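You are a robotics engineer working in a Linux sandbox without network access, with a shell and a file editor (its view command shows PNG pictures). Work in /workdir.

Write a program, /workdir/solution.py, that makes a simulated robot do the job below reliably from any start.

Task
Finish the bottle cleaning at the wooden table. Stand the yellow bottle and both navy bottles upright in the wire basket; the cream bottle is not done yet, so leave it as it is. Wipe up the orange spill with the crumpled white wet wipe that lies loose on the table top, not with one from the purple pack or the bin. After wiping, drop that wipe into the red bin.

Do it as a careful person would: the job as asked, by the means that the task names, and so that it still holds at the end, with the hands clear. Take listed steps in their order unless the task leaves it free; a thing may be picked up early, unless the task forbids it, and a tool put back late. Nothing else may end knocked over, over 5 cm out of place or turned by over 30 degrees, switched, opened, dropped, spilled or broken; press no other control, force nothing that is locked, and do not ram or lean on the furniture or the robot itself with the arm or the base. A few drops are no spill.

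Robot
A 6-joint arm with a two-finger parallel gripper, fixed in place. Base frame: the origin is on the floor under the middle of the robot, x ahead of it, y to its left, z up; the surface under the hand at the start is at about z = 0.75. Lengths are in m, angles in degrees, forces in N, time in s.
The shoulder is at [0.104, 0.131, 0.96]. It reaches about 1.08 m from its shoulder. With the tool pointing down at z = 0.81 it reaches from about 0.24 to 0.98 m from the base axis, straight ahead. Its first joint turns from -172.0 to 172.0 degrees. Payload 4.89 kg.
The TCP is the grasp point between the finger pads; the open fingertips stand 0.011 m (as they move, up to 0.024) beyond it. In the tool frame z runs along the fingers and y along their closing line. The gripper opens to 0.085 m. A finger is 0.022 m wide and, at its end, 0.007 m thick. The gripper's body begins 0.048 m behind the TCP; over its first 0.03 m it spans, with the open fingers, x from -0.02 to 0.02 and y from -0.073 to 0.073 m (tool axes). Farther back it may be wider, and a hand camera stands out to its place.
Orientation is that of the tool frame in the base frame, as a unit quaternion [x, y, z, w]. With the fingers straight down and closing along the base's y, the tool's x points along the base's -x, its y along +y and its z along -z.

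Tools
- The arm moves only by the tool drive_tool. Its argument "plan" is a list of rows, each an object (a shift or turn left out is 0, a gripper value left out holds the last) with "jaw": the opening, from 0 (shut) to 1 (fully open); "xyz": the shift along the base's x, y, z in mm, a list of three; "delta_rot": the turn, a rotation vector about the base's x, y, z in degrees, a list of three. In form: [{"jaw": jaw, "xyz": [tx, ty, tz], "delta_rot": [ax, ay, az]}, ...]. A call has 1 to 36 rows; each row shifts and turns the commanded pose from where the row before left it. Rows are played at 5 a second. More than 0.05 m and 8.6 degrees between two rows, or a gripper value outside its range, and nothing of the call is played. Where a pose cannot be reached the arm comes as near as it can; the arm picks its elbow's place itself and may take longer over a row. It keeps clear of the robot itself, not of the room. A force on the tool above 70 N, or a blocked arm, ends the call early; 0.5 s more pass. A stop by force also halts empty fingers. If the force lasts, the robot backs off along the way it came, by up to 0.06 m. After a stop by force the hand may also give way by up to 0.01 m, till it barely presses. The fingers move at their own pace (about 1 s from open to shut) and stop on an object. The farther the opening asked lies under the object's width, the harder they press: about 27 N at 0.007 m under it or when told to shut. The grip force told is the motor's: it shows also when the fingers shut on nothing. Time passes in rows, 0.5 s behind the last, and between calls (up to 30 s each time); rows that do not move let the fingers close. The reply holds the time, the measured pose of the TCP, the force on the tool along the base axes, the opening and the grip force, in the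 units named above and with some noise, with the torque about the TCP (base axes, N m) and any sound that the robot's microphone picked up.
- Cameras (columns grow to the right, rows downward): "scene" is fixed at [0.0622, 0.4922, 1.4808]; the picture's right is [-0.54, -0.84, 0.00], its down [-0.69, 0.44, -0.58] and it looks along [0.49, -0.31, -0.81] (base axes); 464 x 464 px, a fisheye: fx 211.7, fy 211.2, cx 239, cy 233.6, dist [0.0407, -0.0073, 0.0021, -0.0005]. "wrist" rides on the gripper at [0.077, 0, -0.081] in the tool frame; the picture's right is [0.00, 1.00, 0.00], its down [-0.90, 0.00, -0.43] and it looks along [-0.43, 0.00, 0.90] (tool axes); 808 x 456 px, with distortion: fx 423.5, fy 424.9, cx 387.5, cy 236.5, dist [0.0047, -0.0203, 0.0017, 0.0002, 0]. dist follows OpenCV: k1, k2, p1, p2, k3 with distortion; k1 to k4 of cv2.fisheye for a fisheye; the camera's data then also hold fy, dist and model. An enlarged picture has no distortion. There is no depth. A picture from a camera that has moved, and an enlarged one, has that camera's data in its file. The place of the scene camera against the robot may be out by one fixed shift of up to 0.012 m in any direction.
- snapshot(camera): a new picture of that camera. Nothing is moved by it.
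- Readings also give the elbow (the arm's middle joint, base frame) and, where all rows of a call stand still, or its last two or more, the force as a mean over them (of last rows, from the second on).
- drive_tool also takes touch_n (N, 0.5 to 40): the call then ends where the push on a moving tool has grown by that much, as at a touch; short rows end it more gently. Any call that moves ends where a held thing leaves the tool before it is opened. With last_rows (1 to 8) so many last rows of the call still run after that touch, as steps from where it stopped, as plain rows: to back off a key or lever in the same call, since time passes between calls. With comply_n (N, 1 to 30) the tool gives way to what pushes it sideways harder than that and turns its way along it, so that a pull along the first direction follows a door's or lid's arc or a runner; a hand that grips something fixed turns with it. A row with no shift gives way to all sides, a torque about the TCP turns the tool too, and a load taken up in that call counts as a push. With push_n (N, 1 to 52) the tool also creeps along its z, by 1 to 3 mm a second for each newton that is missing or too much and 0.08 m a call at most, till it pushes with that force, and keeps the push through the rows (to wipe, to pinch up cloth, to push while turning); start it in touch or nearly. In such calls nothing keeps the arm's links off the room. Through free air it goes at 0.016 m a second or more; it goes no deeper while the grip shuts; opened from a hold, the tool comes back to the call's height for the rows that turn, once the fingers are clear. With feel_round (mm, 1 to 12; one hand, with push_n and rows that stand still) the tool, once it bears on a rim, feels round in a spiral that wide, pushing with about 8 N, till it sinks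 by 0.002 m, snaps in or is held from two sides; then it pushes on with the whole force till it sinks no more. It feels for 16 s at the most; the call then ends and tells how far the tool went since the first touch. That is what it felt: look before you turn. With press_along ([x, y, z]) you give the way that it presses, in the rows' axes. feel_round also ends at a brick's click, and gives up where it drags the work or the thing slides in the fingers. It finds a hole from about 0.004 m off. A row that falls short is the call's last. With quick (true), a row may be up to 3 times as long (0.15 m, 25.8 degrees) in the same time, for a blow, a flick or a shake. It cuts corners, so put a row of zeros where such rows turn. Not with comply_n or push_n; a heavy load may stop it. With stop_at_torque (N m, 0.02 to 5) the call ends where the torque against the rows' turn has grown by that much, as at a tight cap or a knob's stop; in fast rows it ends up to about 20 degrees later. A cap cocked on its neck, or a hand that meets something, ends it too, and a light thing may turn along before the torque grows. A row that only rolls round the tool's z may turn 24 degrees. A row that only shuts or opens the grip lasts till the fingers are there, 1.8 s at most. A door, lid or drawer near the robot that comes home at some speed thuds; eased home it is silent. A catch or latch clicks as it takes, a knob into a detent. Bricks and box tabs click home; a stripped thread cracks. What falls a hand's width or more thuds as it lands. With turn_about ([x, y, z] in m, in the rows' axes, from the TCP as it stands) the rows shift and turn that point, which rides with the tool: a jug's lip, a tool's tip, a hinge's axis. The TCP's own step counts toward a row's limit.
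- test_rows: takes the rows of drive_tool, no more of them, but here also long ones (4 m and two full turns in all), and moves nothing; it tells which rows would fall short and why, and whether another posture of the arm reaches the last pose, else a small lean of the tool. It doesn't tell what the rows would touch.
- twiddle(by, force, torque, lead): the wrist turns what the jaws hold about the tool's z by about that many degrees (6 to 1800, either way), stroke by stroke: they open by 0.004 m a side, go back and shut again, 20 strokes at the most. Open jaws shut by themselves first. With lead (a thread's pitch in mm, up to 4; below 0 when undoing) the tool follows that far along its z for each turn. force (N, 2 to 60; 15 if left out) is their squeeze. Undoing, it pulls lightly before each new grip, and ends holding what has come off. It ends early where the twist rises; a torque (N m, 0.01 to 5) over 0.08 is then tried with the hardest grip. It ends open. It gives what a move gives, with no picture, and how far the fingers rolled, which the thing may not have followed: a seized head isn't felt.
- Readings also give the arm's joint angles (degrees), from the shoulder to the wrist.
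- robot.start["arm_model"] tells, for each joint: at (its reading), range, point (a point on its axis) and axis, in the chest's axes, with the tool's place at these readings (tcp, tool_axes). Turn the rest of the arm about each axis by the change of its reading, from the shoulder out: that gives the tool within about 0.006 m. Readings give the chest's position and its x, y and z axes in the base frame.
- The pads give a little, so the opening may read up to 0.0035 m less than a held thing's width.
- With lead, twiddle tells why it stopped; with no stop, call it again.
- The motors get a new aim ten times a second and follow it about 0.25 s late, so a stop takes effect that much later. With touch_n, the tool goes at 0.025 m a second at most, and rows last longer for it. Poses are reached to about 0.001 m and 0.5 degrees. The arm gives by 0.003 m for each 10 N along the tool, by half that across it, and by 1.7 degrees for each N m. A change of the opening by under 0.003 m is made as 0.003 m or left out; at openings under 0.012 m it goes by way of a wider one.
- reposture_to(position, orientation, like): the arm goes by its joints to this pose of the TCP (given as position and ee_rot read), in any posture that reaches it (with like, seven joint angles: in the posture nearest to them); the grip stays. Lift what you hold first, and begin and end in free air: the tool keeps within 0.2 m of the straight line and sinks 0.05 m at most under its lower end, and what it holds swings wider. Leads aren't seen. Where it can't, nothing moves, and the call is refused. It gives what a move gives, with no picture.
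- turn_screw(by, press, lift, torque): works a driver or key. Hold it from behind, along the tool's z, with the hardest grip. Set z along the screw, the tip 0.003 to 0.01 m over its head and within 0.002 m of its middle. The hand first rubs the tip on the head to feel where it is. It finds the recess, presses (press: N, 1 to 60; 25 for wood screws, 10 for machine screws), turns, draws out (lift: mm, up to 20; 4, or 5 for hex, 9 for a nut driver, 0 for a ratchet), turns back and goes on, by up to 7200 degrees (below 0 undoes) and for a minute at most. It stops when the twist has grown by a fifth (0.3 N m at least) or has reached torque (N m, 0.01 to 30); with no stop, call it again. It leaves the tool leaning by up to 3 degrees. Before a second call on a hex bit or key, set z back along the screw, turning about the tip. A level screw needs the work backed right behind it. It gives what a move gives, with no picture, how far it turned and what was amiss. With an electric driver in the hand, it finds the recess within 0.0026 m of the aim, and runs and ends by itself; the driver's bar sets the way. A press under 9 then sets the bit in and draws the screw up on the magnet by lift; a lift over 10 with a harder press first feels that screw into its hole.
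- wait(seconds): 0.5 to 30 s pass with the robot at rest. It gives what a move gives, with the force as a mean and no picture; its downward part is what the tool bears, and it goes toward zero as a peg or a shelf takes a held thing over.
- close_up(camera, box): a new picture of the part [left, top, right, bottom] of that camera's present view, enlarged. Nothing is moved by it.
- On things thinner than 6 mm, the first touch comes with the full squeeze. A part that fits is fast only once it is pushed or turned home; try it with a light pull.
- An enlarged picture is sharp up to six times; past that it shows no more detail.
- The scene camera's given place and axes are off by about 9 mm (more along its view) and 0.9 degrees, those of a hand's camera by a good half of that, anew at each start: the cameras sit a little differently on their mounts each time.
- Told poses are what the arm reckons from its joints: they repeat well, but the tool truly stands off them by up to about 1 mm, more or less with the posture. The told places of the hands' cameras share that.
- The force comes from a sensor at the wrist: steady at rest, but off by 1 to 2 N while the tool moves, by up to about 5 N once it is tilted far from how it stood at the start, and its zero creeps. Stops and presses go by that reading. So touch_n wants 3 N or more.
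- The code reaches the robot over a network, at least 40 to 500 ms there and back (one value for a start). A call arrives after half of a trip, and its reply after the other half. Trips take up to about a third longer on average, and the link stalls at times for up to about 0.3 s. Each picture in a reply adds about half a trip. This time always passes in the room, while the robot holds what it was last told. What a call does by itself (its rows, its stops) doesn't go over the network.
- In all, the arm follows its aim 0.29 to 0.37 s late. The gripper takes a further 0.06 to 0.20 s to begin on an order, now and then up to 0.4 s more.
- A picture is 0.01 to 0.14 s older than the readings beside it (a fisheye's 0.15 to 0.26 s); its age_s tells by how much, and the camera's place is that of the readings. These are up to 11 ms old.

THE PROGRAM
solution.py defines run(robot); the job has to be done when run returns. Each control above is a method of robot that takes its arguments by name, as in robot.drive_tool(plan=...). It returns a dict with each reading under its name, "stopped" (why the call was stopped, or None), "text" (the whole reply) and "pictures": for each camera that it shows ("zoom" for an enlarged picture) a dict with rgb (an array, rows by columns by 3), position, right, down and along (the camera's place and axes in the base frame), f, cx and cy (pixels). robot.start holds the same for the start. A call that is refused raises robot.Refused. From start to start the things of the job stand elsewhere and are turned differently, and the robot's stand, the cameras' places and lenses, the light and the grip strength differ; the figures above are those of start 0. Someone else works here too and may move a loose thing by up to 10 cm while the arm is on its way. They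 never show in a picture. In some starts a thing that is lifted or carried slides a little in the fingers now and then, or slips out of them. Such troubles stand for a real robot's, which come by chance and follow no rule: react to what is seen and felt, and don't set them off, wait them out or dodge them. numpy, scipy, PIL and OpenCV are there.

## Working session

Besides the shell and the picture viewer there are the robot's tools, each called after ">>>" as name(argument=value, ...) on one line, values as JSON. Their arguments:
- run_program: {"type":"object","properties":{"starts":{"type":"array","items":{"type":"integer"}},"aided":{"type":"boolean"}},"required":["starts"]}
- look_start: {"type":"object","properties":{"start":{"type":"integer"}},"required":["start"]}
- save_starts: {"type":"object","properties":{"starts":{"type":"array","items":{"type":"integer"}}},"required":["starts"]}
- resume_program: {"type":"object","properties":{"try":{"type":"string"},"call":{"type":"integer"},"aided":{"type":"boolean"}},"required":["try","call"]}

Start 0 reads:
t: 0.0
position: [0.432, 0.0152, 1.281]
ee_rot: [0.0, 1.0, -0.001, 0.0]
force: [0.0, 0.0, 0.0]
moment: [0.0, 0.0, 0.0]
opening: 0.085
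finger_force: 0.1
joint angles: [-18.7, -15.5, 0.0, 82.4, 67.0, 90.0, -18.7]
elbow: [-0.0449, 0.043, 1.3699]
chest position: [-0.0001, 0.0001, 0.9601]
chest axes: [[1.0, -0.0002, 0.0], [0.0002, 1.0, 0.0], [0.0, 0.0, 1.0]]
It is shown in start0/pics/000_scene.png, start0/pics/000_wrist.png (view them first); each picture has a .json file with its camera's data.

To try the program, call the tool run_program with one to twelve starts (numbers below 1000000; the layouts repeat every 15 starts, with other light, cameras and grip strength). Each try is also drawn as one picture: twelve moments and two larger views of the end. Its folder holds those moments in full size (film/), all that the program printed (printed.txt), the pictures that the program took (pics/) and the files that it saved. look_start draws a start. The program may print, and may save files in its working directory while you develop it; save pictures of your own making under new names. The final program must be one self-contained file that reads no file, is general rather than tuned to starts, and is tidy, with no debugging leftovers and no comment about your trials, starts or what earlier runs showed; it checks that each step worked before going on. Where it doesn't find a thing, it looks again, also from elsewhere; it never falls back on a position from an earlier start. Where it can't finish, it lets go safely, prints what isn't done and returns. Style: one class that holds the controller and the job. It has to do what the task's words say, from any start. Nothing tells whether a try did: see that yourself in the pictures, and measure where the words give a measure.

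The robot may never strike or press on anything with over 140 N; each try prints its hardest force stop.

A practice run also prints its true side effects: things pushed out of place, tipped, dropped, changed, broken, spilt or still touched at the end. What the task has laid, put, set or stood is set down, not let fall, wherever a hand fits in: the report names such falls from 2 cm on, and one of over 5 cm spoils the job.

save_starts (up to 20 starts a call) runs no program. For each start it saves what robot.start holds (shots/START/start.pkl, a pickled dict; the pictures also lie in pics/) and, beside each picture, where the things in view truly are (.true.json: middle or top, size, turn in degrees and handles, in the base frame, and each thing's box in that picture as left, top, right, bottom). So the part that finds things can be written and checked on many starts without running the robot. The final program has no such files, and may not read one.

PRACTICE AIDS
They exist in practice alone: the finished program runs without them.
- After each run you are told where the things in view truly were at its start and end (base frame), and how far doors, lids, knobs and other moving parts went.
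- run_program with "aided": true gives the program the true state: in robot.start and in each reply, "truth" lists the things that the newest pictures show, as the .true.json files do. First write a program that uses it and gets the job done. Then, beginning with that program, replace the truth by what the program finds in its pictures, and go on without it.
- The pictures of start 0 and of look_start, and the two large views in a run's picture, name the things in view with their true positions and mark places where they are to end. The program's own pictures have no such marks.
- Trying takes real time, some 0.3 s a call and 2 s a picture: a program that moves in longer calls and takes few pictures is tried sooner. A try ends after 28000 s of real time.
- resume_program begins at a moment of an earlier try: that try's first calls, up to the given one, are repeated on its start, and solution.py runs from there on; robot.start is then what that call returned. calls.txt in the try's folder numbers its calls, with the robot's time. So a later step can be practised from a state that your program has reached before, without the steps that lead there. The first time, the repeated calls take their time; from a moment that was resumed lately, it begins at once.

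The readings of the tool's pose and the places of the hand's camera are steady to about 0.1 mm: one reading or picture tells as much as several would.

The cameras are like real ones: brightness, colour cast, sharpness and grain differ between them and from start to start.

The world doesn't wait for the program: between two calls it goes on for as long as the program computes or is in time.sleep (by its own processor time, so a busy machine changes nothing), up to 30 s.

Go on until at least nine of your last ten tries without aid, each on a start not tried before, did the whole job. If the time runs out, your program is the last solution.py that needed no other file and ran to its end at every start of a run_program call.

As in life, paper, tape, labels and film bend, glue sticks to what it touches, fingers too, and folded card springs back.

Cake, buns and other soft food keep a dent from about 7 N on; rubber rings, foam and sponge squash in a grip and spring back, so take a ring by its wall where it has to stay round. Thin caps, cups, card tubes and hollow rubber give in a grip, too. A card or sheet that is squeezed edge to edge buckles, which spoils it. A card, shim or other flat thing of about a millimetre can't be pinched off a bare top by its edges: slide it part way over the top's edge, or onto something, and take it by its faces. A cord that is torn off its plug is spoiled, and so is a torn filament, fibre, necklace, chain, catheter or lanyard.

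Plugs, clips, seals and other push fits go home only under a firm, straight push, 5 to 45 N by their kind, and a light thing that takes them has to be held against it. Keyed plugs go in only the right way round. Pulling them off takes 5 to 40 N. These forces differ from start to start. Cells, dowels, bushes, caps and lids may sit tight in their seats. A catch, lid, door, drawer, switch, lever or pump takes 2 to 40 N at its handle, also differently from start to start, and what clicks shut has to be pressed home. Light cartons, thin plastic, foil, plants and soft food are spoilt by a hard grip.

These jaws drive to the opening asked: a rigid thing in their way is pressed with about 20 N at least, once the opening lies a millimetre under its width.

```bash
cd /workdir; ls -laR . | head -50; cat start0/pics/*.json; nproc; free -g; python3 -c "import cv2, scipy, numpy, sys; print(cv2.__version__, scipy.__version__, numpy.__version__, sys.version)"; pip list 2>/dev/null
```

```text
.:
total 16
drwxr-xr-x  4 agent agent 4096 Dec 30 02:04 .
drwxr-xr-x 22 root  root  4096 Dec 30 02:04 ..
drwxr-xr-x  2 agent agent 4096 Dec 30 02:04 pics
drwxr-xr-x  3 agent agent 4096 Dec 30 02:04 start0

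./pics:
total 8
drwxr-xr-x 2 agent agent 4096 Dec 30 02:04 .
drwxr-xr-x 4 agent agent 4096 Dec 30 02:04 ..

./start0:
total 12
drwxr-xr-x 3 agent agent 4096 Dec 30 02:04 .
drwxr-xr-x 4 agent agent 4096 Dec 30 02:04 ..
drwxr-xr-x 2 agent agent 4096 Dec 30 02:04 pics

./start0/pics:
total 804
drwxr-xr-x 2 agent agent   4096 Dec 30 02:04 .
drwxr-xr-x 3 agent agent   4096 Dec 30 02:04 ..
-rw-r--r-- 1 agent agent    275 Jan  1  1970 000_scene.json
-rw-r--r-- 1 agent agent 332712 Jan  1  1970 000_scene.png
-rw-r--r-- 1 agent agent    275 Jan  1  1970 000_wrist.json
-rw-r--r-- 1 agent agent 470929 Jan  1  1970 000_wrist.png
{"position": [0.0622, 0.4922, 1.4808], "right": [-0.5375, -0.8433, 0.0], "down": [-0.685, 0.4366, -0.5832], "along": [0.4918, -0.3135, -0.8123], "f": 211.7, "cx": 239.0, "cy": 233.6, "fy": 211.2, "dist": [0.0407, -0.0073, 0.0021, -0.0005], "model": "fisheye", "age_s": 0.226}{"position": [0.3545, 0.0147, 1.3618], "right": [-0.0009, 1.0, -0.0015], "down": [0.9028, 0.0014, 0.4301], "along": [0.4301, -0.0009, -0.9028], "f": 423.5, "cx": 387.5, "cy": 236.5, "fy": 424.9, "dist": [0.0047, -0.0203, 0.0017, 0.0002, 0], "model": "radial", "age_s": 0.029}2
               total        used        free      shared  buff/cache   available
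Mem:               3           0           3           0           0           3
Swap:              0           0           0
4.12.0 1.16.1 2.3.5 3.13.15 (main, Aug  5 2026, 12:25:43) [GCC 15.3.0]
```

View /workdir/start0/pics/000_scene.png

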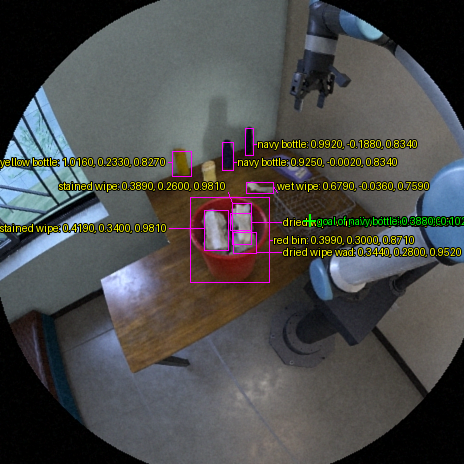

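View /workdir/start0/pics/000_wrist.png

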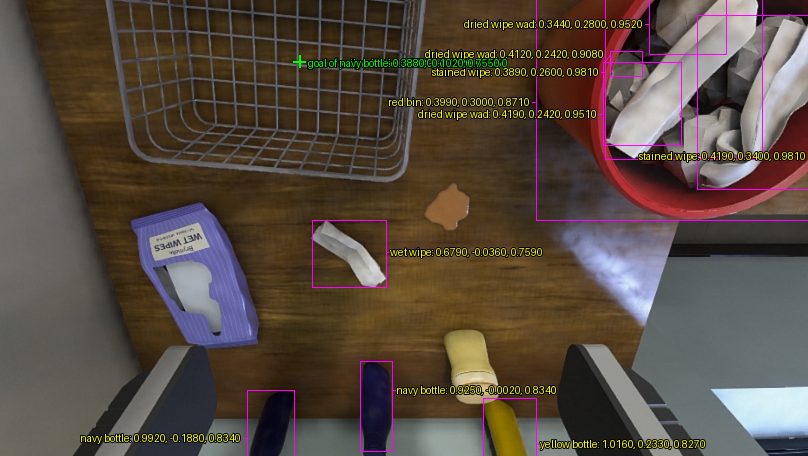

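>>> save_starts(starts=[0,1,2,3,4,5,6,7,8,9,10,11,12,13,14,15,16,17,18,19])

```text
shots/0: start.pkl, pics/000_scene.true.json, pics/000_wrist.true.json
shots/1: start.pkl, pics/000_scene.true.json, pics/000_wrist.true.json
shots/2: start.pkl, pics/000_scene.true.json, pics/000_wrist.true.json
shots/3: start.pkl, pics/000_scene.true.json, pics/000_wrist.true.json
shots/4: start.pkl, pics/000_scene.true.json, pics/000_wrist.true.json
shots/5: start.pkl, pics/000_scene.true.json, pics/000_wrist.true.json
shots/6: start.pkl, pics/000_scene.true.json, pics/000_wrist.true.json
shots/7: start.pkl, pics/000_scene.true.json, pics/000_wrist.true.json
shots/8: start.pkl, pics/000_scene.true.json, pics/000_wrist.true.json
shots/9: start.pkl, pics/000_scene.true.json, pics/000_wrist.true.json
shots/10: start.pkl, pics/000_scene.true.json, pics/000_wrist.true.json
shots/11: start.pkl, pics/000_scene.true.json, pics/000_wrist.true.json
shots/12: start.pkl, pics/000_scene.true.json, pics/000_wrist.true.json
shots/13: start.pkl, pics/000_scene.true.json, pics/000_wrist.true.json
shots/14: start.pkl, pics/000_scene.true.json, pics/000_wrist.true.json
shots/15: start.pkl, pics/000_scene.true.json, pics/000_wrist.true.json
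shots/16: start.pkl, pics/000_scene.true.json, pics/000_wrist.true.json
shots/17: start.pkl, pics/000_scene.true.json, pics/000_wrist.true.json
shots/18: start.pkl, pics/000_scene.true.json, pics/000_wrist.true.json
shots/19: start.pkl, pics/000_scene.true.json, pics/000_wrist.true.json
```

```bash
cd /workdir; ls -R shots/0; cat shots/0/pics/000_scene.true.json; echo; cat shots/0/pics/000_wrist.true.json; python3 -c "
import pickle
s=pickle.load(open('shots/0/start.pkl','rb'))
for k,v in s.items():
    if k=='pictures':
        for c,p in v.items(): print(c,{a:(b.shape if a=='rgb' else b) for a,b in p.items()})
    else: print(k,repr(v))
"
```

```text
shots/0:
pics
start.pkl

shots/0/pics:
000_scene.json
000_scene.png
000_scene.true.json
000_wrist.json
000_wrist.png
000_wrist.true.json
{"time_s": 0.0, "things": [{"name": "yellow bottle", "centre": [1.016, 0.233, 0.827], "size": [0.069, 0.037, 0.154], "yaw": 52.0, "tilt": 0, "foot_top_z": [0.75, 0.904], "box": [172, 151, 191, 176]}, {"name": "basket", "top": [0.388, -0.102, 0.755], "size": [0.26, 0.18], "yaw": -95.0}, {"name": "navy bottle", "centre": [0.925, -0.002, 0.834], "size": [0.061, 0.039, 0.169], "yaw": -139.0, "tilt": 0, "foot_top_z": [0.75, 0.919], "box": [222, 142, 233, 170]}, {"name": "navy bottle", "centre": [0.992, -0.188, 0.834], "size": [0.061, 0.039, 0.169], "yaw": -61.0, "tilt": 0, "foot_top_z": [0.75, 0.919], "box": [245, 128, 253, 155]}, {"name": "wet wipe", "centre": [0.679, -0.036, 0.759], "corners": [[0.734, 0.001, 0.756], [0.709, 0.015, 0.774], [0.618, -0.076, 0.752], [0.645, -0.1, 0.761]], "top_z": 0.78, "own_corners": [[0.69, -0.017, 0.756], [0.725, 0.005, 0.753], [0.63, -0.083, 0.772], [0.638, -0.095, 0.75]], "lies_open": 0.27, "box": [246, 182, 273, 193]}, {"name": "red bin", "centre": [0.399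, 0.3, 0.871], "size": [0.232, 0.232, 0.242], "yaw": 169.0, "tilt": 0, "foot_top_z": [0.75, 0.992], "box": [190, 197, 269, 282]}, {"name": "stained wipe", "centre": [0.389, 0.26, 0.981], "corners": [[0.463, 0.252, 0.966], [0.333, 0.303, 0.979], [0.32, 0.281, 0.986], [0.439, 0.205, 0.992]], "top_z": 1.005, "own_corners": [[0.373, 0.269, 0.976], [0.324, 0.297, 0.98], [0.439, 0.205, 0.992], [0.454, 0.239, 0.96]], "lies_open": 0.3, "box": [232, 203, 251, 244]}, {"name": "dried wipe wad", "centre": [0.419, 0.242, 0.951], "size": [0.075, 0.075, 0.044], "yaw": -69.0, "tilt": 3, "foot_top_z": [0.927, 0.976], "box": [230, 213, 251, 230]}, {"name": "dried wipe wad", "centre": [0.344, 0.28, 0.952], "size": [0.073, 0.072, 0.044], "yaw": 152.0, "tilt": 2, "foot_top_z": [0.928, 0.975], "box": [233, 232, 256, 253]}, {"name": "dried wipe wad", "centre": [0.412, 0.242, 0.908], "size": [0.072, 0.068, 0.044], "yaw": -147.0, "tilt": 3, "foot_top_z": [0.883, 0.932]}, {"name": "stained wipe", "centre": [0.419, 0.34, 0.981], "corners": [[0.488, 0.326, 0.978], [0.361, 0.392, 0.988], [0.344, 0.337, 0.973], [0.474, 0.302, 0.979]], "top_z": 1.007, "own_corners": [[0.433, 0.33, 0.974], [0.484, 0.308, 0.977], [0.361, 0.392, 0.988], [0.347, 0.349, 0.972]], "lies_open": 0.31, "box": [204, 210, 228, 250]}]}
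{"time_s": 0.0, "things": [{"name": "yellow bottle", "centre": [1.016, 0.233, 0.827], "size": [0.069, 0.037, 0.154], "yaw": 52.0, "tilt": 0, "foot_top_z": [0.75, 0.904], "box": [483, 398, 536, 485]}, {"name": "basket", "top": [0.388, -0.102, 0.755], "size": [0.26, 0.18], "yaw": -95.0}, {"name": "navy bottle", "centre": [0.925, -0.002, 0.834], "size": [0.061, 0.039, 0.169], "yaw": -139.0, "tilt": 0, "foot_top_z": [0.75, 0.919], "box": [360, 361, 392, 451]}, {"name": "navy bottle", "centre": [0.992, -0.188, 0.834], "size": [0.061, 0.039, 0.169], "yaw": -61.0, "tilt": 0, "foot_top_z": [0.75, 0.919], "box": [247, 390, 294, 482]}, {"name": "wet wipe", "centre": [0.679, -0.036, 0.759], "corners": [[0.734, 0.001, 0.756], [0.709, 0.015, 0.774], [0.618, -0.076, 0.752], [0.645, -0.1, 0.761]], "top_z": 0.78, "own_corners": [[0.69, -0.017, 0.756], [0.725, 0.005, 0.753], [0.63, -0.083, 0.772], [0.638, -0.095, 0.75]], "lies_open": 0.27, "box": [312, 220, 386, 287]}, {"name": "red bin", "centre": [0.399, 0.3, 0.871], "size": [0.232, 0.232, 0.242], "yaw": 169.0, "tilt": 0, "foot_top_z": [0.75, 0.992], "box": [536, -10, 818, 220]}, {"name": "stained wipe", "centre": [0.389, 0.26, 0.981], "corners": [[0.463, 0.252, 0.966], [0.333, 0.303, 0.979], [0.32, 0.281, 0.986], [0.439, 0.205, 0.992]], "top_z": 1.005, "own_corners": [[0.373, 0.269, 0.976], [0.324, 0.297, 0.98], [0.439, 0.205, 0.992], [0.454, 0.239, 0.96]], "lies_open": 0.3, "box": [605, -9, 762, 159]}, {"name": "dried wipe wad", "centre": [0.419, 0.242, 0.951], "size": [0.075, 0.075, 0.044], "yaw": -69.0, "tilt": 3, "foot_top_z": [0.927, 0.976], "box": [603, 62, 681, 145]}, {"name": "dried wipe wad", "centre": [0.344, 0.28, 0.952], "size": [0.073, 0.072, 0.044], "yaw": 152.0, "tilt": 2, "foot_top_z": [0.928, 0.975], "box": [649, -8,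 726, 54]}, {"name": "dried wipe wad", "centre": [0.412, 0.242, 0.908], "size": [0.072, 0.068, 0.044], "yaw": -147.0, "tilt": 3, "foot_top_z": [0.883, 0.932], "box": [610, 51, 642, 76]}, {"name": "stained wipe", "centre": [0.419, 0.34, 0.981], "corners": [[0.488, 0.326, 0.978], [0.361, 0.392, 0.988], [0.344, 0.337, 0.973], [0.474, 0.302, 0.979]], "top_z": 1.007, "own_corners": [[0.433, 0.33, 0.974], [0.484, 0.308, 0.977], [0.361, 0.392, 0.988], [0.347, 0.349, 0.972]], "lies_open": 0.31, "box": [697, 15, 818, 189]}]}stopped None
text 't: 0.0\nposition: [0.432, 0.0152, 1.281]\nee_rot: [0.0, 1.0, -0.001, 0.0]\nforce: [0.0, 0.0, 0.0]\nmoment: [0.0, 0.0, 0.0]\nopening: 0.085\nfinger_force: 0.1\njoint angles: [-18.7, -15.5, 0.0, 82.4, 67.0, 90.0, -18.7]\nelbow: [-0.0449, 0.043, 1.3699]\nchest position: [-0.0001, 0.0001, 0.9601]\nchest axes: [[1.0, -0.0002, 0.0], [0.0002, 1.0, 0.0], [0.0, 0.0, 1.0]]'
t 0.0
position [0.432, 0.0152, 1.281]
ee_rot [0.0, 1.0, -0.001, 0.0]
force [0.0, 0.0, 0.0]
moment [0.0, 0.0, 0.0]
opening 0.085
finger_force 0.1
joint angles [-18.7, -15.5, 0.0, 82.4, 67.0, 90.0, -18.7]
elbow [-0.0449, 0.043, 1.3699]
chest position [-0.0001, 0.0001, 0.9601]
chest axes [[1.0, -0.0002, 0.0], [0.0002, 1.0, 0.0], [0.0, 0.0, 1.0]]
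scene {'position': array([0.0622, 0.4922, 1.4808]), 'right': array([-0.5375, -0.8433,  0.    ]), 'down': array([-0.685 ,  0.4366, -0.5832]), 'along': array([ 0.4918, -0.3135, -0.8123]), 'f': 211.7, 'cx': 239.0, 'cy': 233.6, 'fy': 211.2, 'dist': array([ 0.0407, -0.0073,  0.0021, -0.0005]), 'model': 'fisheye', 'age_s': 0.226, 'rgb': (464, 464, 3)}
wrist {'position': array([0.3545, 0.0147, 1.3618]), 'right': array([-9.0e-04,  1.0e+00, -1.5e-03]), 'down': array([0.9028, 0.0014, 0.4301]), 'along': array([ 4.301e-01, -9.000e-04, -9.028e-01]), 'f': 423.5, 'cx': 387.5, 'cy': 236.5, 'fy': 424.9, 'dist': array([ 0.0047, -0.0203,  0.0017,  0.0002,  0.    ]), 'model': 'radial', 'age_s': 0.029, 'rgb': (456, 808, 3)}
arm_model {'at': [-18.7, -15.48, 0.0, 82.43, 66.99, 90.05, -18.72], 'range': [[-170.0, 170.0], [-95.0, 112.0], [0.0, 0.0], [2.0, 164.0], [-66.0, 273.0], [-170.0, 170.0], [-175.0, 175.0]], 'point': [[0.06, 0.0, 0.0], [0.1042, 0.1307, 0.0], [0.1042, 0.1307, 0.0], [-0.0452, 0.043, 0.4096], [0.2965, -0.0726, 0.5631], [0.3372, 0.0477, 0.5631], [0.4319, 0.0155, 0.4631]], 'axis': [[0.0, 0.0, 1.0], [0.3206, 0.9472, 0.0], [0.0, 0.0, 0.0], [0.3206, 0.9472, 0.0], [-0.3206, -0.9472, 0.0], [-0.9472, 0.3206, -0.0008], [0.0005, -0.001, -1.0]], 'slides': [False, False, False, False, False, False, False], 'tcp': [0.432, 0.0153, 0.3211], 'tool_axes': [[-1.0, -0.0004, -0.0005], [-0.0004, 1.0, -0.001], [0.0005, -0.001, -1.0]]}
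```

```bash
cd /workdir; python3 -c "
import pickle,json,numpy as np,cv2
ims=[];sc=[]
for i in range(20):
    s=pickle.load(open(f'shots/{i}/start.pkl','rb'))
    w=s['pictures']['wrist'] if 'pictures' in s else s['wrist']
    c=s['pictures']['scene'] if 'pictures' in s else s['scene']
    a=w['rgb'].copy(); cv2.putText(a,str(i),(10,40),0,1.3,(255,255,0),3); ims.append(a)
    a=c['rgb'].copy(); cv2.putText(a,str(i),(10,40),0,1.3,(255,255,0),3); sc.append(a)
    print(i,s['position'],s['ee_rot'],s['joint angles'],s['chest position'],c['position'],c['along'],w['f'],w['cx'],w['cy'])
    th={}
    for cam in ('scene','wrist'):
        for t in json.load(open(f'shots/{i}/pics/000_{cam}.true.json'))['things']:
            th[(t['name'],tuple(t.get('centre',t.get('top'))))]=t
    for (n,c_),t in sorted(th.items()):
        if 'wad' in n or 'stained' in n: continue
        print('    ',n,c_,t.get('size'),t.get('yaw'),t.get('top_z',''),t.get('foot_top_z',''))
import os; os.makedirs('dev',exist_ok=True)
for k in range(4):
    g=ims[k*6:k*6+6]
    while len(g)<6: g.append(np.zeros_like(ims[0]))
    cv2.imwrite(f'dev/w{k}.png',np.vstack([np.hstack(g[j*2:j*2+2]) for j in range(3)])[:,:,::-1])
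cv2.imwrite('dev/s0.png',np.vstack([np.hstack(sc[j*4:j*4+4]) for j in range(4)])[:,:,::-1])
"
```

```text
0 [0.432, 0.0152, 1.281] [0.0, 1.0, -0.001, 0.0] [-18.7, -15.5, 0.0, 82.4, 67.0, 90.0, -18.7] [-0.0001, 0.0001, 0.9601] [0.0622 0.4922 1.4808] [ 0.4918 -0.3135 -0.8123] 423.5 387.5 236.5
     basket (0.388, -0.102, 0.755) [0.26, 0.18] -95.0  
     navy bottle (0.925, -0.002, 0.834) [0.061, 0.039, 0.169] -139.0  [0.75, 0.919]
     navy bottle (0.992, -0.188, 0.834) [0.061, 0.039, 0.169] -61.0  [0.75, 0.919]
     red bin (0.399, 0.3, 0.871) [0.232, 0.232, 0.242] 169.0  [0.75, 0.992]
     wet wipe (0.679, -0.036, 0.759) None None 0.78 
     yellow bottle (1.016, 0.233, 0.827) [0.069, 0.037, 0.154] 52.0  [0.75, 0.904]
1 [0.4722, -0.0424, 1.2309] [0.0, 1.0, 0.0, 0.0] [-24.8, -11.9, 0.0, 87.6, 75.6, 89.9, -24.8] [-0.0001, -0.0001, 0.9601] [0.2299 0.4777 1.4969] [ 0.3996 -0.9015 -0.166 ] 423.5 387.5 236.5
     basket (0.37, -0.177, 0.755) [0.26, 0.18] 111.0  
     navy bottle (0.744, -0.189, 0.834) [0.061, 0.039, 0.169] 84.0  [0.75, 0.919]
     navy bottle (0.94, -0.322, 0.834) [0.061, 0.039, 0.169] 9.0  [0.75, 0.919]
     red bin (0.443, 0.193, 0.871) [0.232, 0.232, 0.242] 171.0  [0.75, 0.992]
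     wet wipe (0.678, -0.286, 0.759) None None 0.78 
     yellow bottle (0.626, 0.002, 0.827) [0.069, 0.037, 0.154] 98.0  [0.75, 0.904]
     yellow bottle lid (0.626, 0.002, 0.907) None None  
2 [0.467, -0.0803, 1.2533] [0.0, 1.0, 0.0, 0.0] [-30.0, -11.0, 0.0, 83.5, 72.5, 90.0, -30.0] [-0.0, -0.0001, 0.96] [0.2162 0.4787 1.4888] [-0.1527 -0.8577 -0.491 ] 423.5 387.5 236.5
     basket (0.397, 0.002, 0.755) [0.26, 0.18] -86.0  
     navy bottle (0.967, -0.148, 0.834) [0.061, 0.039, 0.169] 126.0  [0.75, 0.919]
     navy bottle (1.039, 0.029, 0.834) [0.061, 0.039, 0.169] 119.0  [0.75, 0.919]
     red bin (0.388, 0.395, 0.871) [0.232, 0.232, 0.242] -174.0  [0.75, 0.992]
     wet wipe (0.729, 0.014, 0.759) None None 0.78 
     yellow bottle (1.049, 0.251, 0.827) [0.069, 0.037, 0.154] -93.0  [0.75, 0.904]
3 [0.4546, -0.328, 1.2407] [0.0, 1.0, 0.0, 0.0] [-54.9, 2.1, 0.0, 73.4, 75.5, 90.0, -54.8] [0.0, -0.0002, 0.96] [ 0.0564 -0.4875  1.3206] [ 0.2601  0.5048 -0.8231] 423.5 387.5 236.5
     basket (0.432, -0.413, 0.755) [0.26, 0.18] -99.0  
     navy bottle (0.911, -0.269, 0.834) [0.061, 0.039, 0.169] 145.0  [0.75, 0.919]
     navy bottle (0.924, -0.191, 0.834) [0.061, 0.039, 0.169] -26.0  [0.75, 0.919]
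     red bin (0.487, 0.248, 0.871) [0.232, 0.232, 0.242] 91.0  [0.75, 0.992]
     wet wipe (0.778, -0.236, 0.759) None None 0.78 
     wire basket (0.432, -0.413, 0.825) [0.3, 0.22, 0.15] -99.0  [0.75, 0.9]
     yellow bottle (0.802, 0.17, 0.827) [0.069, 0.037, 0.154] 129.0  [0.75, 0.904]
4 [0.3028, -0.3649, 1.2639] [0.0, 1.0, 0.0, 0.0] [-74.1, -7.4, 0.0, 78.9, 71.5, 90.0, -74.1] [-0.0001, 0.0, 0.9601] [ 0.404  -0.4892  1.4791] [ 0.1631  0.4365 -0.8848] 423.5 387.5 236.5
     basket (0.359, -0.377, 0.755) [0.26, 0.18] 180.0  
     navy bottle (0.955, -0.146, 0.834) [0.061, 0.039, 0.169] 43.0  [0.75, 0.919]
     navy bottle (1.015, -0.335, 0.834) [0.061, 0.039, 0.169] -141.0  [0.75, 0.919]
     red bin (0.431, 0.211, 0.871) [0.232, 0.232, 0.242] 56.0  [0.75, 0.992]
     wet wipe (0.678, -0.286, 0.759) None None 0.78 
     yellow bottle (1.006, 0.125, 0.827) [0.069, 0.037, 0.154] 50.0  [0.75, 0.904]
5 [0.4716, -0.3043, 1.2083] [0.002, 1.0, -0.002, 0.001] [-51.6, 0.9, 0.0, 79.5, 80.6, 90.1, -51.4] [-0.0, -0.0001, 0.96] [ 0.237  -0.5048  1.3236] [ 0.6824 -0.1938 -0.7048] 423.5 387.5 236.5
     basket (0.398, -0.368, 0.755) [0.26, 0.18] -72.0  
     navy bottle (0.912, -0.346, 0.834) [0.061, 0.039, 0.169] -32.0  [0.75, 0.919]
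     navy bottle (0.94, -0.154, 0.834) [0.061, 0.039, 0.169] 51.0  [0.75, 0.919]
     red bin (0.529, 0.104, 0.871) [0.232, 0.232, 0.242] -93.0  [0.75, 0.992]
     wet wipe (0.728, -0.286, 0.759) None None 0.78 
     wire basket (0.398, -0.368, 0.825) [0.3, 0.22, 0.15] -72.0  [0.75, 0.9]
     yellow bottle (0.829, 0.042, 0.827) [0.069, 0.037, 0.154] -149.0  [0.75, 0.904]
6 [0.3262, -0.3439, 1.3001] [0.0, 1.0, 0.0, 0.0] [-70.2, -6.0, 0.0, 72.0, 66.0, 90.0, -70.2] [-0.0, 0.0, 0.9602] [0.2393 0.4937 1.4868] [ 0.7788 -0.254  -0.5735] 423.5 387.5 236.5
     basket (0.385, -0.346, 0.755) [0.26, 0.18] 55.0  
     navy bottle (0.964, -0.197, 0.834) [0.061, 0.039, 0.169] -79.0  [0.75, 0.919]
     navy bottle (1.046, -0.258, 0.834) [0.061, 0.039, 0.169] -19.0  [0.75, 0.919]
     red bin (0.474, 0.153, 0.871) [0.232, 0.232, 0.242] 174.0  [0.75, 0.992]
     wet wipe (0.729, -0.286, 0.759) None None 0.78 
     yellow bottle (0.967, 0.019, 0.827) [0.069, 0.037, 0.154] 56.0  [0.75, 0.904]
7 [0.3734, 0.2304, 1.31] [0.001, 1.0, 0.0, 0.0] [16.1, -11.6, 0.0, 75.0, 63.4, 89.9, 16.2] [0.0002, 0.0001, 0.9601] [0.0578 0.6265 1.501 ] [ 0.3157 -0.9489 -0.002 ] 423.5 387.5 236.5
     basket (0.403, -0.15, 0.755) [0.26, 0.18] 127.0  
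     navy bottle (0.943, -0.2, 0.834) [0.061, 0.039, 0.169] -70.0  [0.75, 0.919]
     navy bottle (0.982, -0.283, 0.834) [0.061, 0.039, 0.169] -22.0  [0.75, 0.919]
     red bin (0.42, 0.215, 0.871) [0.232, 0.232, 0.242] -115.0  [0.75, 0.992]
     wet wipe (0.728, -0.286, 0.759) None None 0.78 
     yellow bottle (0.663, 0.038, 0.827) [0.069, 0.037, 0.154] 61.0  [0.75, 0.904]
8 [0.2189, -0.4202, 1.228] [0.0, 1.0, 0.0, 0.0] [-86.6, -7.2, 0.0, 84.2, 77.0, 90.0, -86.6] [-0.0001, -0.0001, 0.96] [ 0.0607 -0.4969  1.3188] [ 0.4287  0.1217 -0.8952] 423.5 387.5 236.5
     basket (0.403, -0.519, 0.755) [0.26, 0.18] 179.0  
     navy bottle (0.779, -0.259, 0.834) [0.061, 0.039, 0.169] 54.0  [0.75, 0.919]
     navy bottle (0.936, -0.39, 0.834) [0.061, 0.039, 0.169] -36.0  [0.75, 0.919]
     red bin (0.534, 0.101, 0.871) [0.232, 0.232, 0.242] -143.0  [0.75, 0.992]
     wet wipe (0.678, -0.336, 0.759) None None 0.78 
     yellow bottle (0.998, 0.076, 0.827) [0.069, 0.037, 0.154] -157.0  [0.75, 0.904]
9 [0.4429, 0.1404, 1.2862] [0.0, 1.0, 0.0, -0.003] [1.0, -10.3, 0.0, 77.7, 67.2, 90.0, 0.9] [0.0001, 0.0, 0.96] [ 0.0581 -0.4774  1.3349] [ 0.3254  0.9124 -0.2482] 423.5 387.5 236.5
     navy bottle (0.873, -0.277, 0.834) [0.061, 0.039, 0.169] 47.0  [0.75, 0.919]
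     navy bottle (1.036, -0.309, 0.834) [0.061, 0.039, 0.169] 25.0  [0.75, 0.919]
     red bin (0.548, 0.195, 0.871) [0.232, 0.232, 0.242] -128.0  [0.75, 0.992]
     wet wipe (0.778, -0.286, 0.759) None None 0.78 
     yellow bottle (0.824, 0.027, 0.827) [0.069, 0.037, 0.154] -101.0  [0.75, 0.904]
10 [0.3092, -0.4421, 1.2277] [0.0, 1.0, 0.0, 0.0] [-75.9, 0.9, 0.0, 76.6, 77.5, 90.0, -75.9] [0.0001, 0.0001, 0.9599] [ 0.0596 -0.495   1.3188] [ 0.3871  0.2052 -0.8989] 423.5 387.5 236.5
     basket (0.462, -0.572, 0.755) [0.26, 0.18] -69.0  
     navy bottle (0.899, -0.427, 0.834) [0.061, 0.039, 0.169] 130.0  [0.75, 0.919]
     navy bottle (0.932, -0.317, 0.834) [0.061, 0.039, 0.169] -79.0  [0.75, 0.919]
     red bin (0.38, -0.052, 0.871) [0.232, 0.232, 0.242] -101.0  [0.75, 0.992]
     wet wipe (0.728, -0.336, 0.759) None None 0.78 
     yellow bottle (0.957, 0.052, 0.827) [0.069, 0.037, 0.154] 51.0  [0.75, 0.904]
11 [0.4461, -0.162, 1.2523] [0.0, 1.0, -0.001, 0.002] [-41.5, -10.6, 0.0, 83.4, 72.9, 89.9, -41.4] [-0.0, 0.0002, 0.9598] [ 0.2218 -0.4867  1.4801] [ 0.0746  0.5365 -0.8406] 423.5 387.5 236.5
     basket (0.385, -0.331, 0.755) [0.26, 0.18] 63.0  
     navy bottle (0.94, -0.464, 0.834) [0.061, 0.039, 0.169] -84.0  [0.75, 0.919]
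     navy bottle (1.027, -0.322, 0.834) [0.061, 0.039, 0.169] -2.0  [0.75, 0.919]
     red bin (0.527, 0.227, 0.871) [0.232, 0.232, 0.242] -158.0  [0.75, 0.992]
     wet wipe (0.728, -0.286, 0.759) None None 0.78 
     yellow bottle (0.814, -0.054, 0.827) [0.069, 0.037, 0.154] 48.0  [0.75, 0.904]
12 [0.4726, 0.0397, 1.261] [0.0, 1.0, 0.0, 0.0] [-13.4, -10.7, 0.0, 82.0, 71.3, 90.0, -13.4] [0.0, -0.0002, 0.96] [ 0.4086 -0.4999  1.3178] [ 0.3494  0.0053 -0.937 ] 423.5 387.5 236.5
     basket (0.453, -0.426, 0.755) [0.26, 0.18] -106.0  
     navy bottle (0.83, -0.132, 0.834) [0.061, 0.039, 0.169] 154.0  [0.75, 0.919]
     navy bottle (0.933, -0.225, 0.834) [0.061, 0.039, 0.169] -84.0  [0.75, 0.919]
     red bin (0.443, 0.127, 0.871) [0.232, 0.232, 0.242] -24.0  [0.75, 0.992]
     wet wipe (0.729, -0.286, 0.759) None None 0.78 
     yellow bottle (0.901, 0.147, 0.827) [0.069, 0.037, 0.154] -175.0  [0.75, 0.904]
13 [0.4321, -0.1117, 1.3078] [0.0, 1.0, 0.0, 0.0] [-36.9, -11.8, 0.0, 75.5, 63.7, 90.0, -36.9] [0.0001, -0.0, 0.9599] [ 0.0647 -0.5052  1.3217] [ 0.5933 -0.2091 -0.7773] 423.5 387.5 236.5
     basket (0.325, -0.487, 0.755) [0.26, 0.18] -103.0  
     navy bottle (0.871, -0.465, 0.834) [0.061, 0.039, 0.169] 142.0  [0.75, 0.919]
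     navy bottle (0.896, -0.218, 0.834) [0.061, 0.039, 0.169] -6.0  [0.75, 0.919]
     red bin (0.433, 0.078, 0.871) [0.232, 0.232, 0.242] 8.0  [0.75, 0.992]
     wet wipe (0.679, -0.336, 0.759) None None 0.78 
     yellow bottle (1.011, -0.093, 0.827) [0.069, 0.037, 0.154] -69.0  [0.75, 0.904]
14 [0.4539, 0.1328, 1.2891] [0.0, 1.0, 0.0, 0.0] [-0.2, -9.2, 0.0, 76.4, 67.2, 90.0, -0.2] [0.0, -0.0002, 0.9601] [ 0.0658 -0.4997  1.482 ] [ 0.6407  0.0154 -0.7676] 423.5 387.5 236.5
     basket (0.391, -0.351, 0.755) [0.26, 0.18] -103.0  
     navy bottle (0.935, -0.4, 0.834) [0.061, 0.039, 0.169] 112.0  [0.75, 0.919]
     navy bottle (1.006, -0.22, 0.834) [0.061, 0.039, 0.169] -12.0  [0.75, 0.919]
     red bin (0.532, 0.196, 0.871) [0.232, 0.232, 0.242] -115.0  [0.75, 0.992]
     wet wipe (0.728, -0.286, 0.759) None None 0.78 
     yellow bottle (1.02, 0.067, 0.827) [0.069, 0.037, 0.154] -151.0  [0.75, 0.904]
15 [0.5182, -0.0195, 1.2077] [0.0, 1.0, 0.0, 0.001] [-19.4, -6.5, 0.0, 86.5, 80.1, 90.0, -19.4] [0.0001, 0.0, 0.9601] [0.0462 0.4797 1.4873] [-0.154  -0.8194 -0.5522] 423.5 387.5 236.5
     basket (0.388, -0.102, 0.755) [0.26, 0.18] -95.0  
     navy bottle (0.925, -0.002, 0.834) [0.061, 0.039, 0.169] -139.0  [0.75, 0.919]
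     navy bottle (0.992, -0.188, 0.834) [0.061, 0.039, 0.169] -61.0  [0.75, 0.919]
     red bin (0.399, 0.3, 0.871) [0.232, 0.232, 0.242] 169.0  [0.75, 0.992]
     wet wipe (0.679, -0.036, 0.759) None None 0.78 
     wire basket (0.388, -0.102, 0.825) [0.3, 0.22, 0.15] -95.0  [0.75, 0.9]
     yellow bottle (1.016, 0.233, 0.827) [0.069, 0.037, 0.154] 52.0  [0.75, 0.904]
16 [0.4466, -0.1599, 1.25] [0.0, 1.0, -0.001, 0.001] [-41.1, -10.7, 0.0, 83.8, 73.2, 90.0, -41.1] [-0.0002, 0.0001, 0.9602] [ 0.0722 -0.4889  1.3413] [0.8944 0.447  0.0143] 423.5 387.5 236.5
     basket (0.37, -0.177, 0.755) [0.26, 0.18] 111.0  
     navy bottle (0.744, -0.189, 0.834) [0.061, 0.039, 0.169] 84.0  [0.75, 0.919]
     navy bottle (0.94, -0.322, 0.834) [0.061, 0.039, 0.169] 9.0  [0.75, 0.919]
     navy bottle lid (0.744, -0.189, 0.922) None None  
     red bin (0.443, 0.193, 0.871) [0.232, 0.232, 0.242] 171.0  [0.75, 0.992]
     wet wipe (0.678, -0.286, 0.759) None None 0.78 
     yellow bottle (0.626, 0.002, 0.827) [0.069, 0.037, 0.154] 98.0  [0.75, 0.904]
     yellow bottle lid (0.626, 0.002, 0.907) None None  
17 [0.4665, 0.085, 1.2435] [0.0, 1.0, -0.001, 0.0] [-6.9, -11.3, 0.0, 85.2, 73.9, 90.1, -6.9] [0.0001, -0.0002, 0.96] [0.4045 0.6268 1.4937] [ 0.183  -0.938  -0.2942] 423.5 387.5 236.5
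     basket (0.397, 0.002, 0.755) [0.26, 0.18] -86.0  
     navy bottle (0.967, -0.148, 0.834) [0.061, 0.039, 0.169] 126.0  [0.75, 0.919]
     navy bottle (1.039, 0.029, 0.834) [0.061, 0.039, 0.169] 119.0  [0.75, 0.919]
     red bin (0.388, 0.395, 0.871) [0.232, 0.232, 0.242] -174.0  [0.75, 0.992]
     wet wipe (0.729, 0.014, 0.759) None None 0.78 
     yellow bottle (1.049, 0.251, 0.827) [0.069, 0.037, 0.154] -93.0  [0.75, 0.904]
18 [0.4158, -0.2274, 1.2654] [0.0, 1.0, 0.0, 0.0] [-51.1, -9.5, 0.0, 80.4, 70.9, 90.0, -51.1] [-0.0001, -0.0001, 0.9602] [0.3942 0.6366 1.481 ] [-0.2349 -0.5394 -0.8086] 423.5 387.5 236.5
     basket (0.432, -0.413, 0.755) [0.26, 0.18] -99.0  
     navy bottle (0.911, -0.269, 0.834) [0.061, 0.039, 0.169] 145.0  [0.75, 0.919]
     navy bottle (0.924, -0.191, 0.834) [0.061, 0.039, 0.169] -26.0  [0.75, 0.919]
     red bin (0.487, 0.248, 0.871) [0.232, 0.232, 0.242] 91.0  [0.75, 0.992]
     wet wipe (0.778, -0.236, 0.759) None None 0.78 
     yellow bottle (0.802, 0.17, 0.827) [0.069, 0.037, 0.154] 129.0  [0.75, 0.904]
19 [0.4421, 0.0357, 1.2548] [0.0, 1.0, 0.001, 0.001] [-15.2, -15.3, 0.0, 86.4, 71.3, 89.9, -15.2] [-0.0, 0.0001, 0.96] [0.2352 0.4814 1.4949] [ 0.6142 -0.75   -0.2455] 423.5 387.5 236.5
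     basket (0.359, -0.377, 0.755) [0.26, 0.18] 180.0  
     navy bottle (0.955, -0.146, 0.834) [0.061, 0.039, 0.169] 43.0  [0.75, 0.919]
     navy bottle (1.015, -0.335, 0.834) [0.061, 0.039, 0.169] -141.0  [0.75, 0.919]
     red bin (0.431, 0.211, 0.871) [0.232, 0.232, 0.242] 56.0  [0.75, 0.992]
     wet wipe (0.678, -0.286, 0.759) None None 0.78 
     yellow bottle (1.006, 0.125, 0.827) [0.069, 0.037, 0.154] 50.0  [0.75, 0.904]
```

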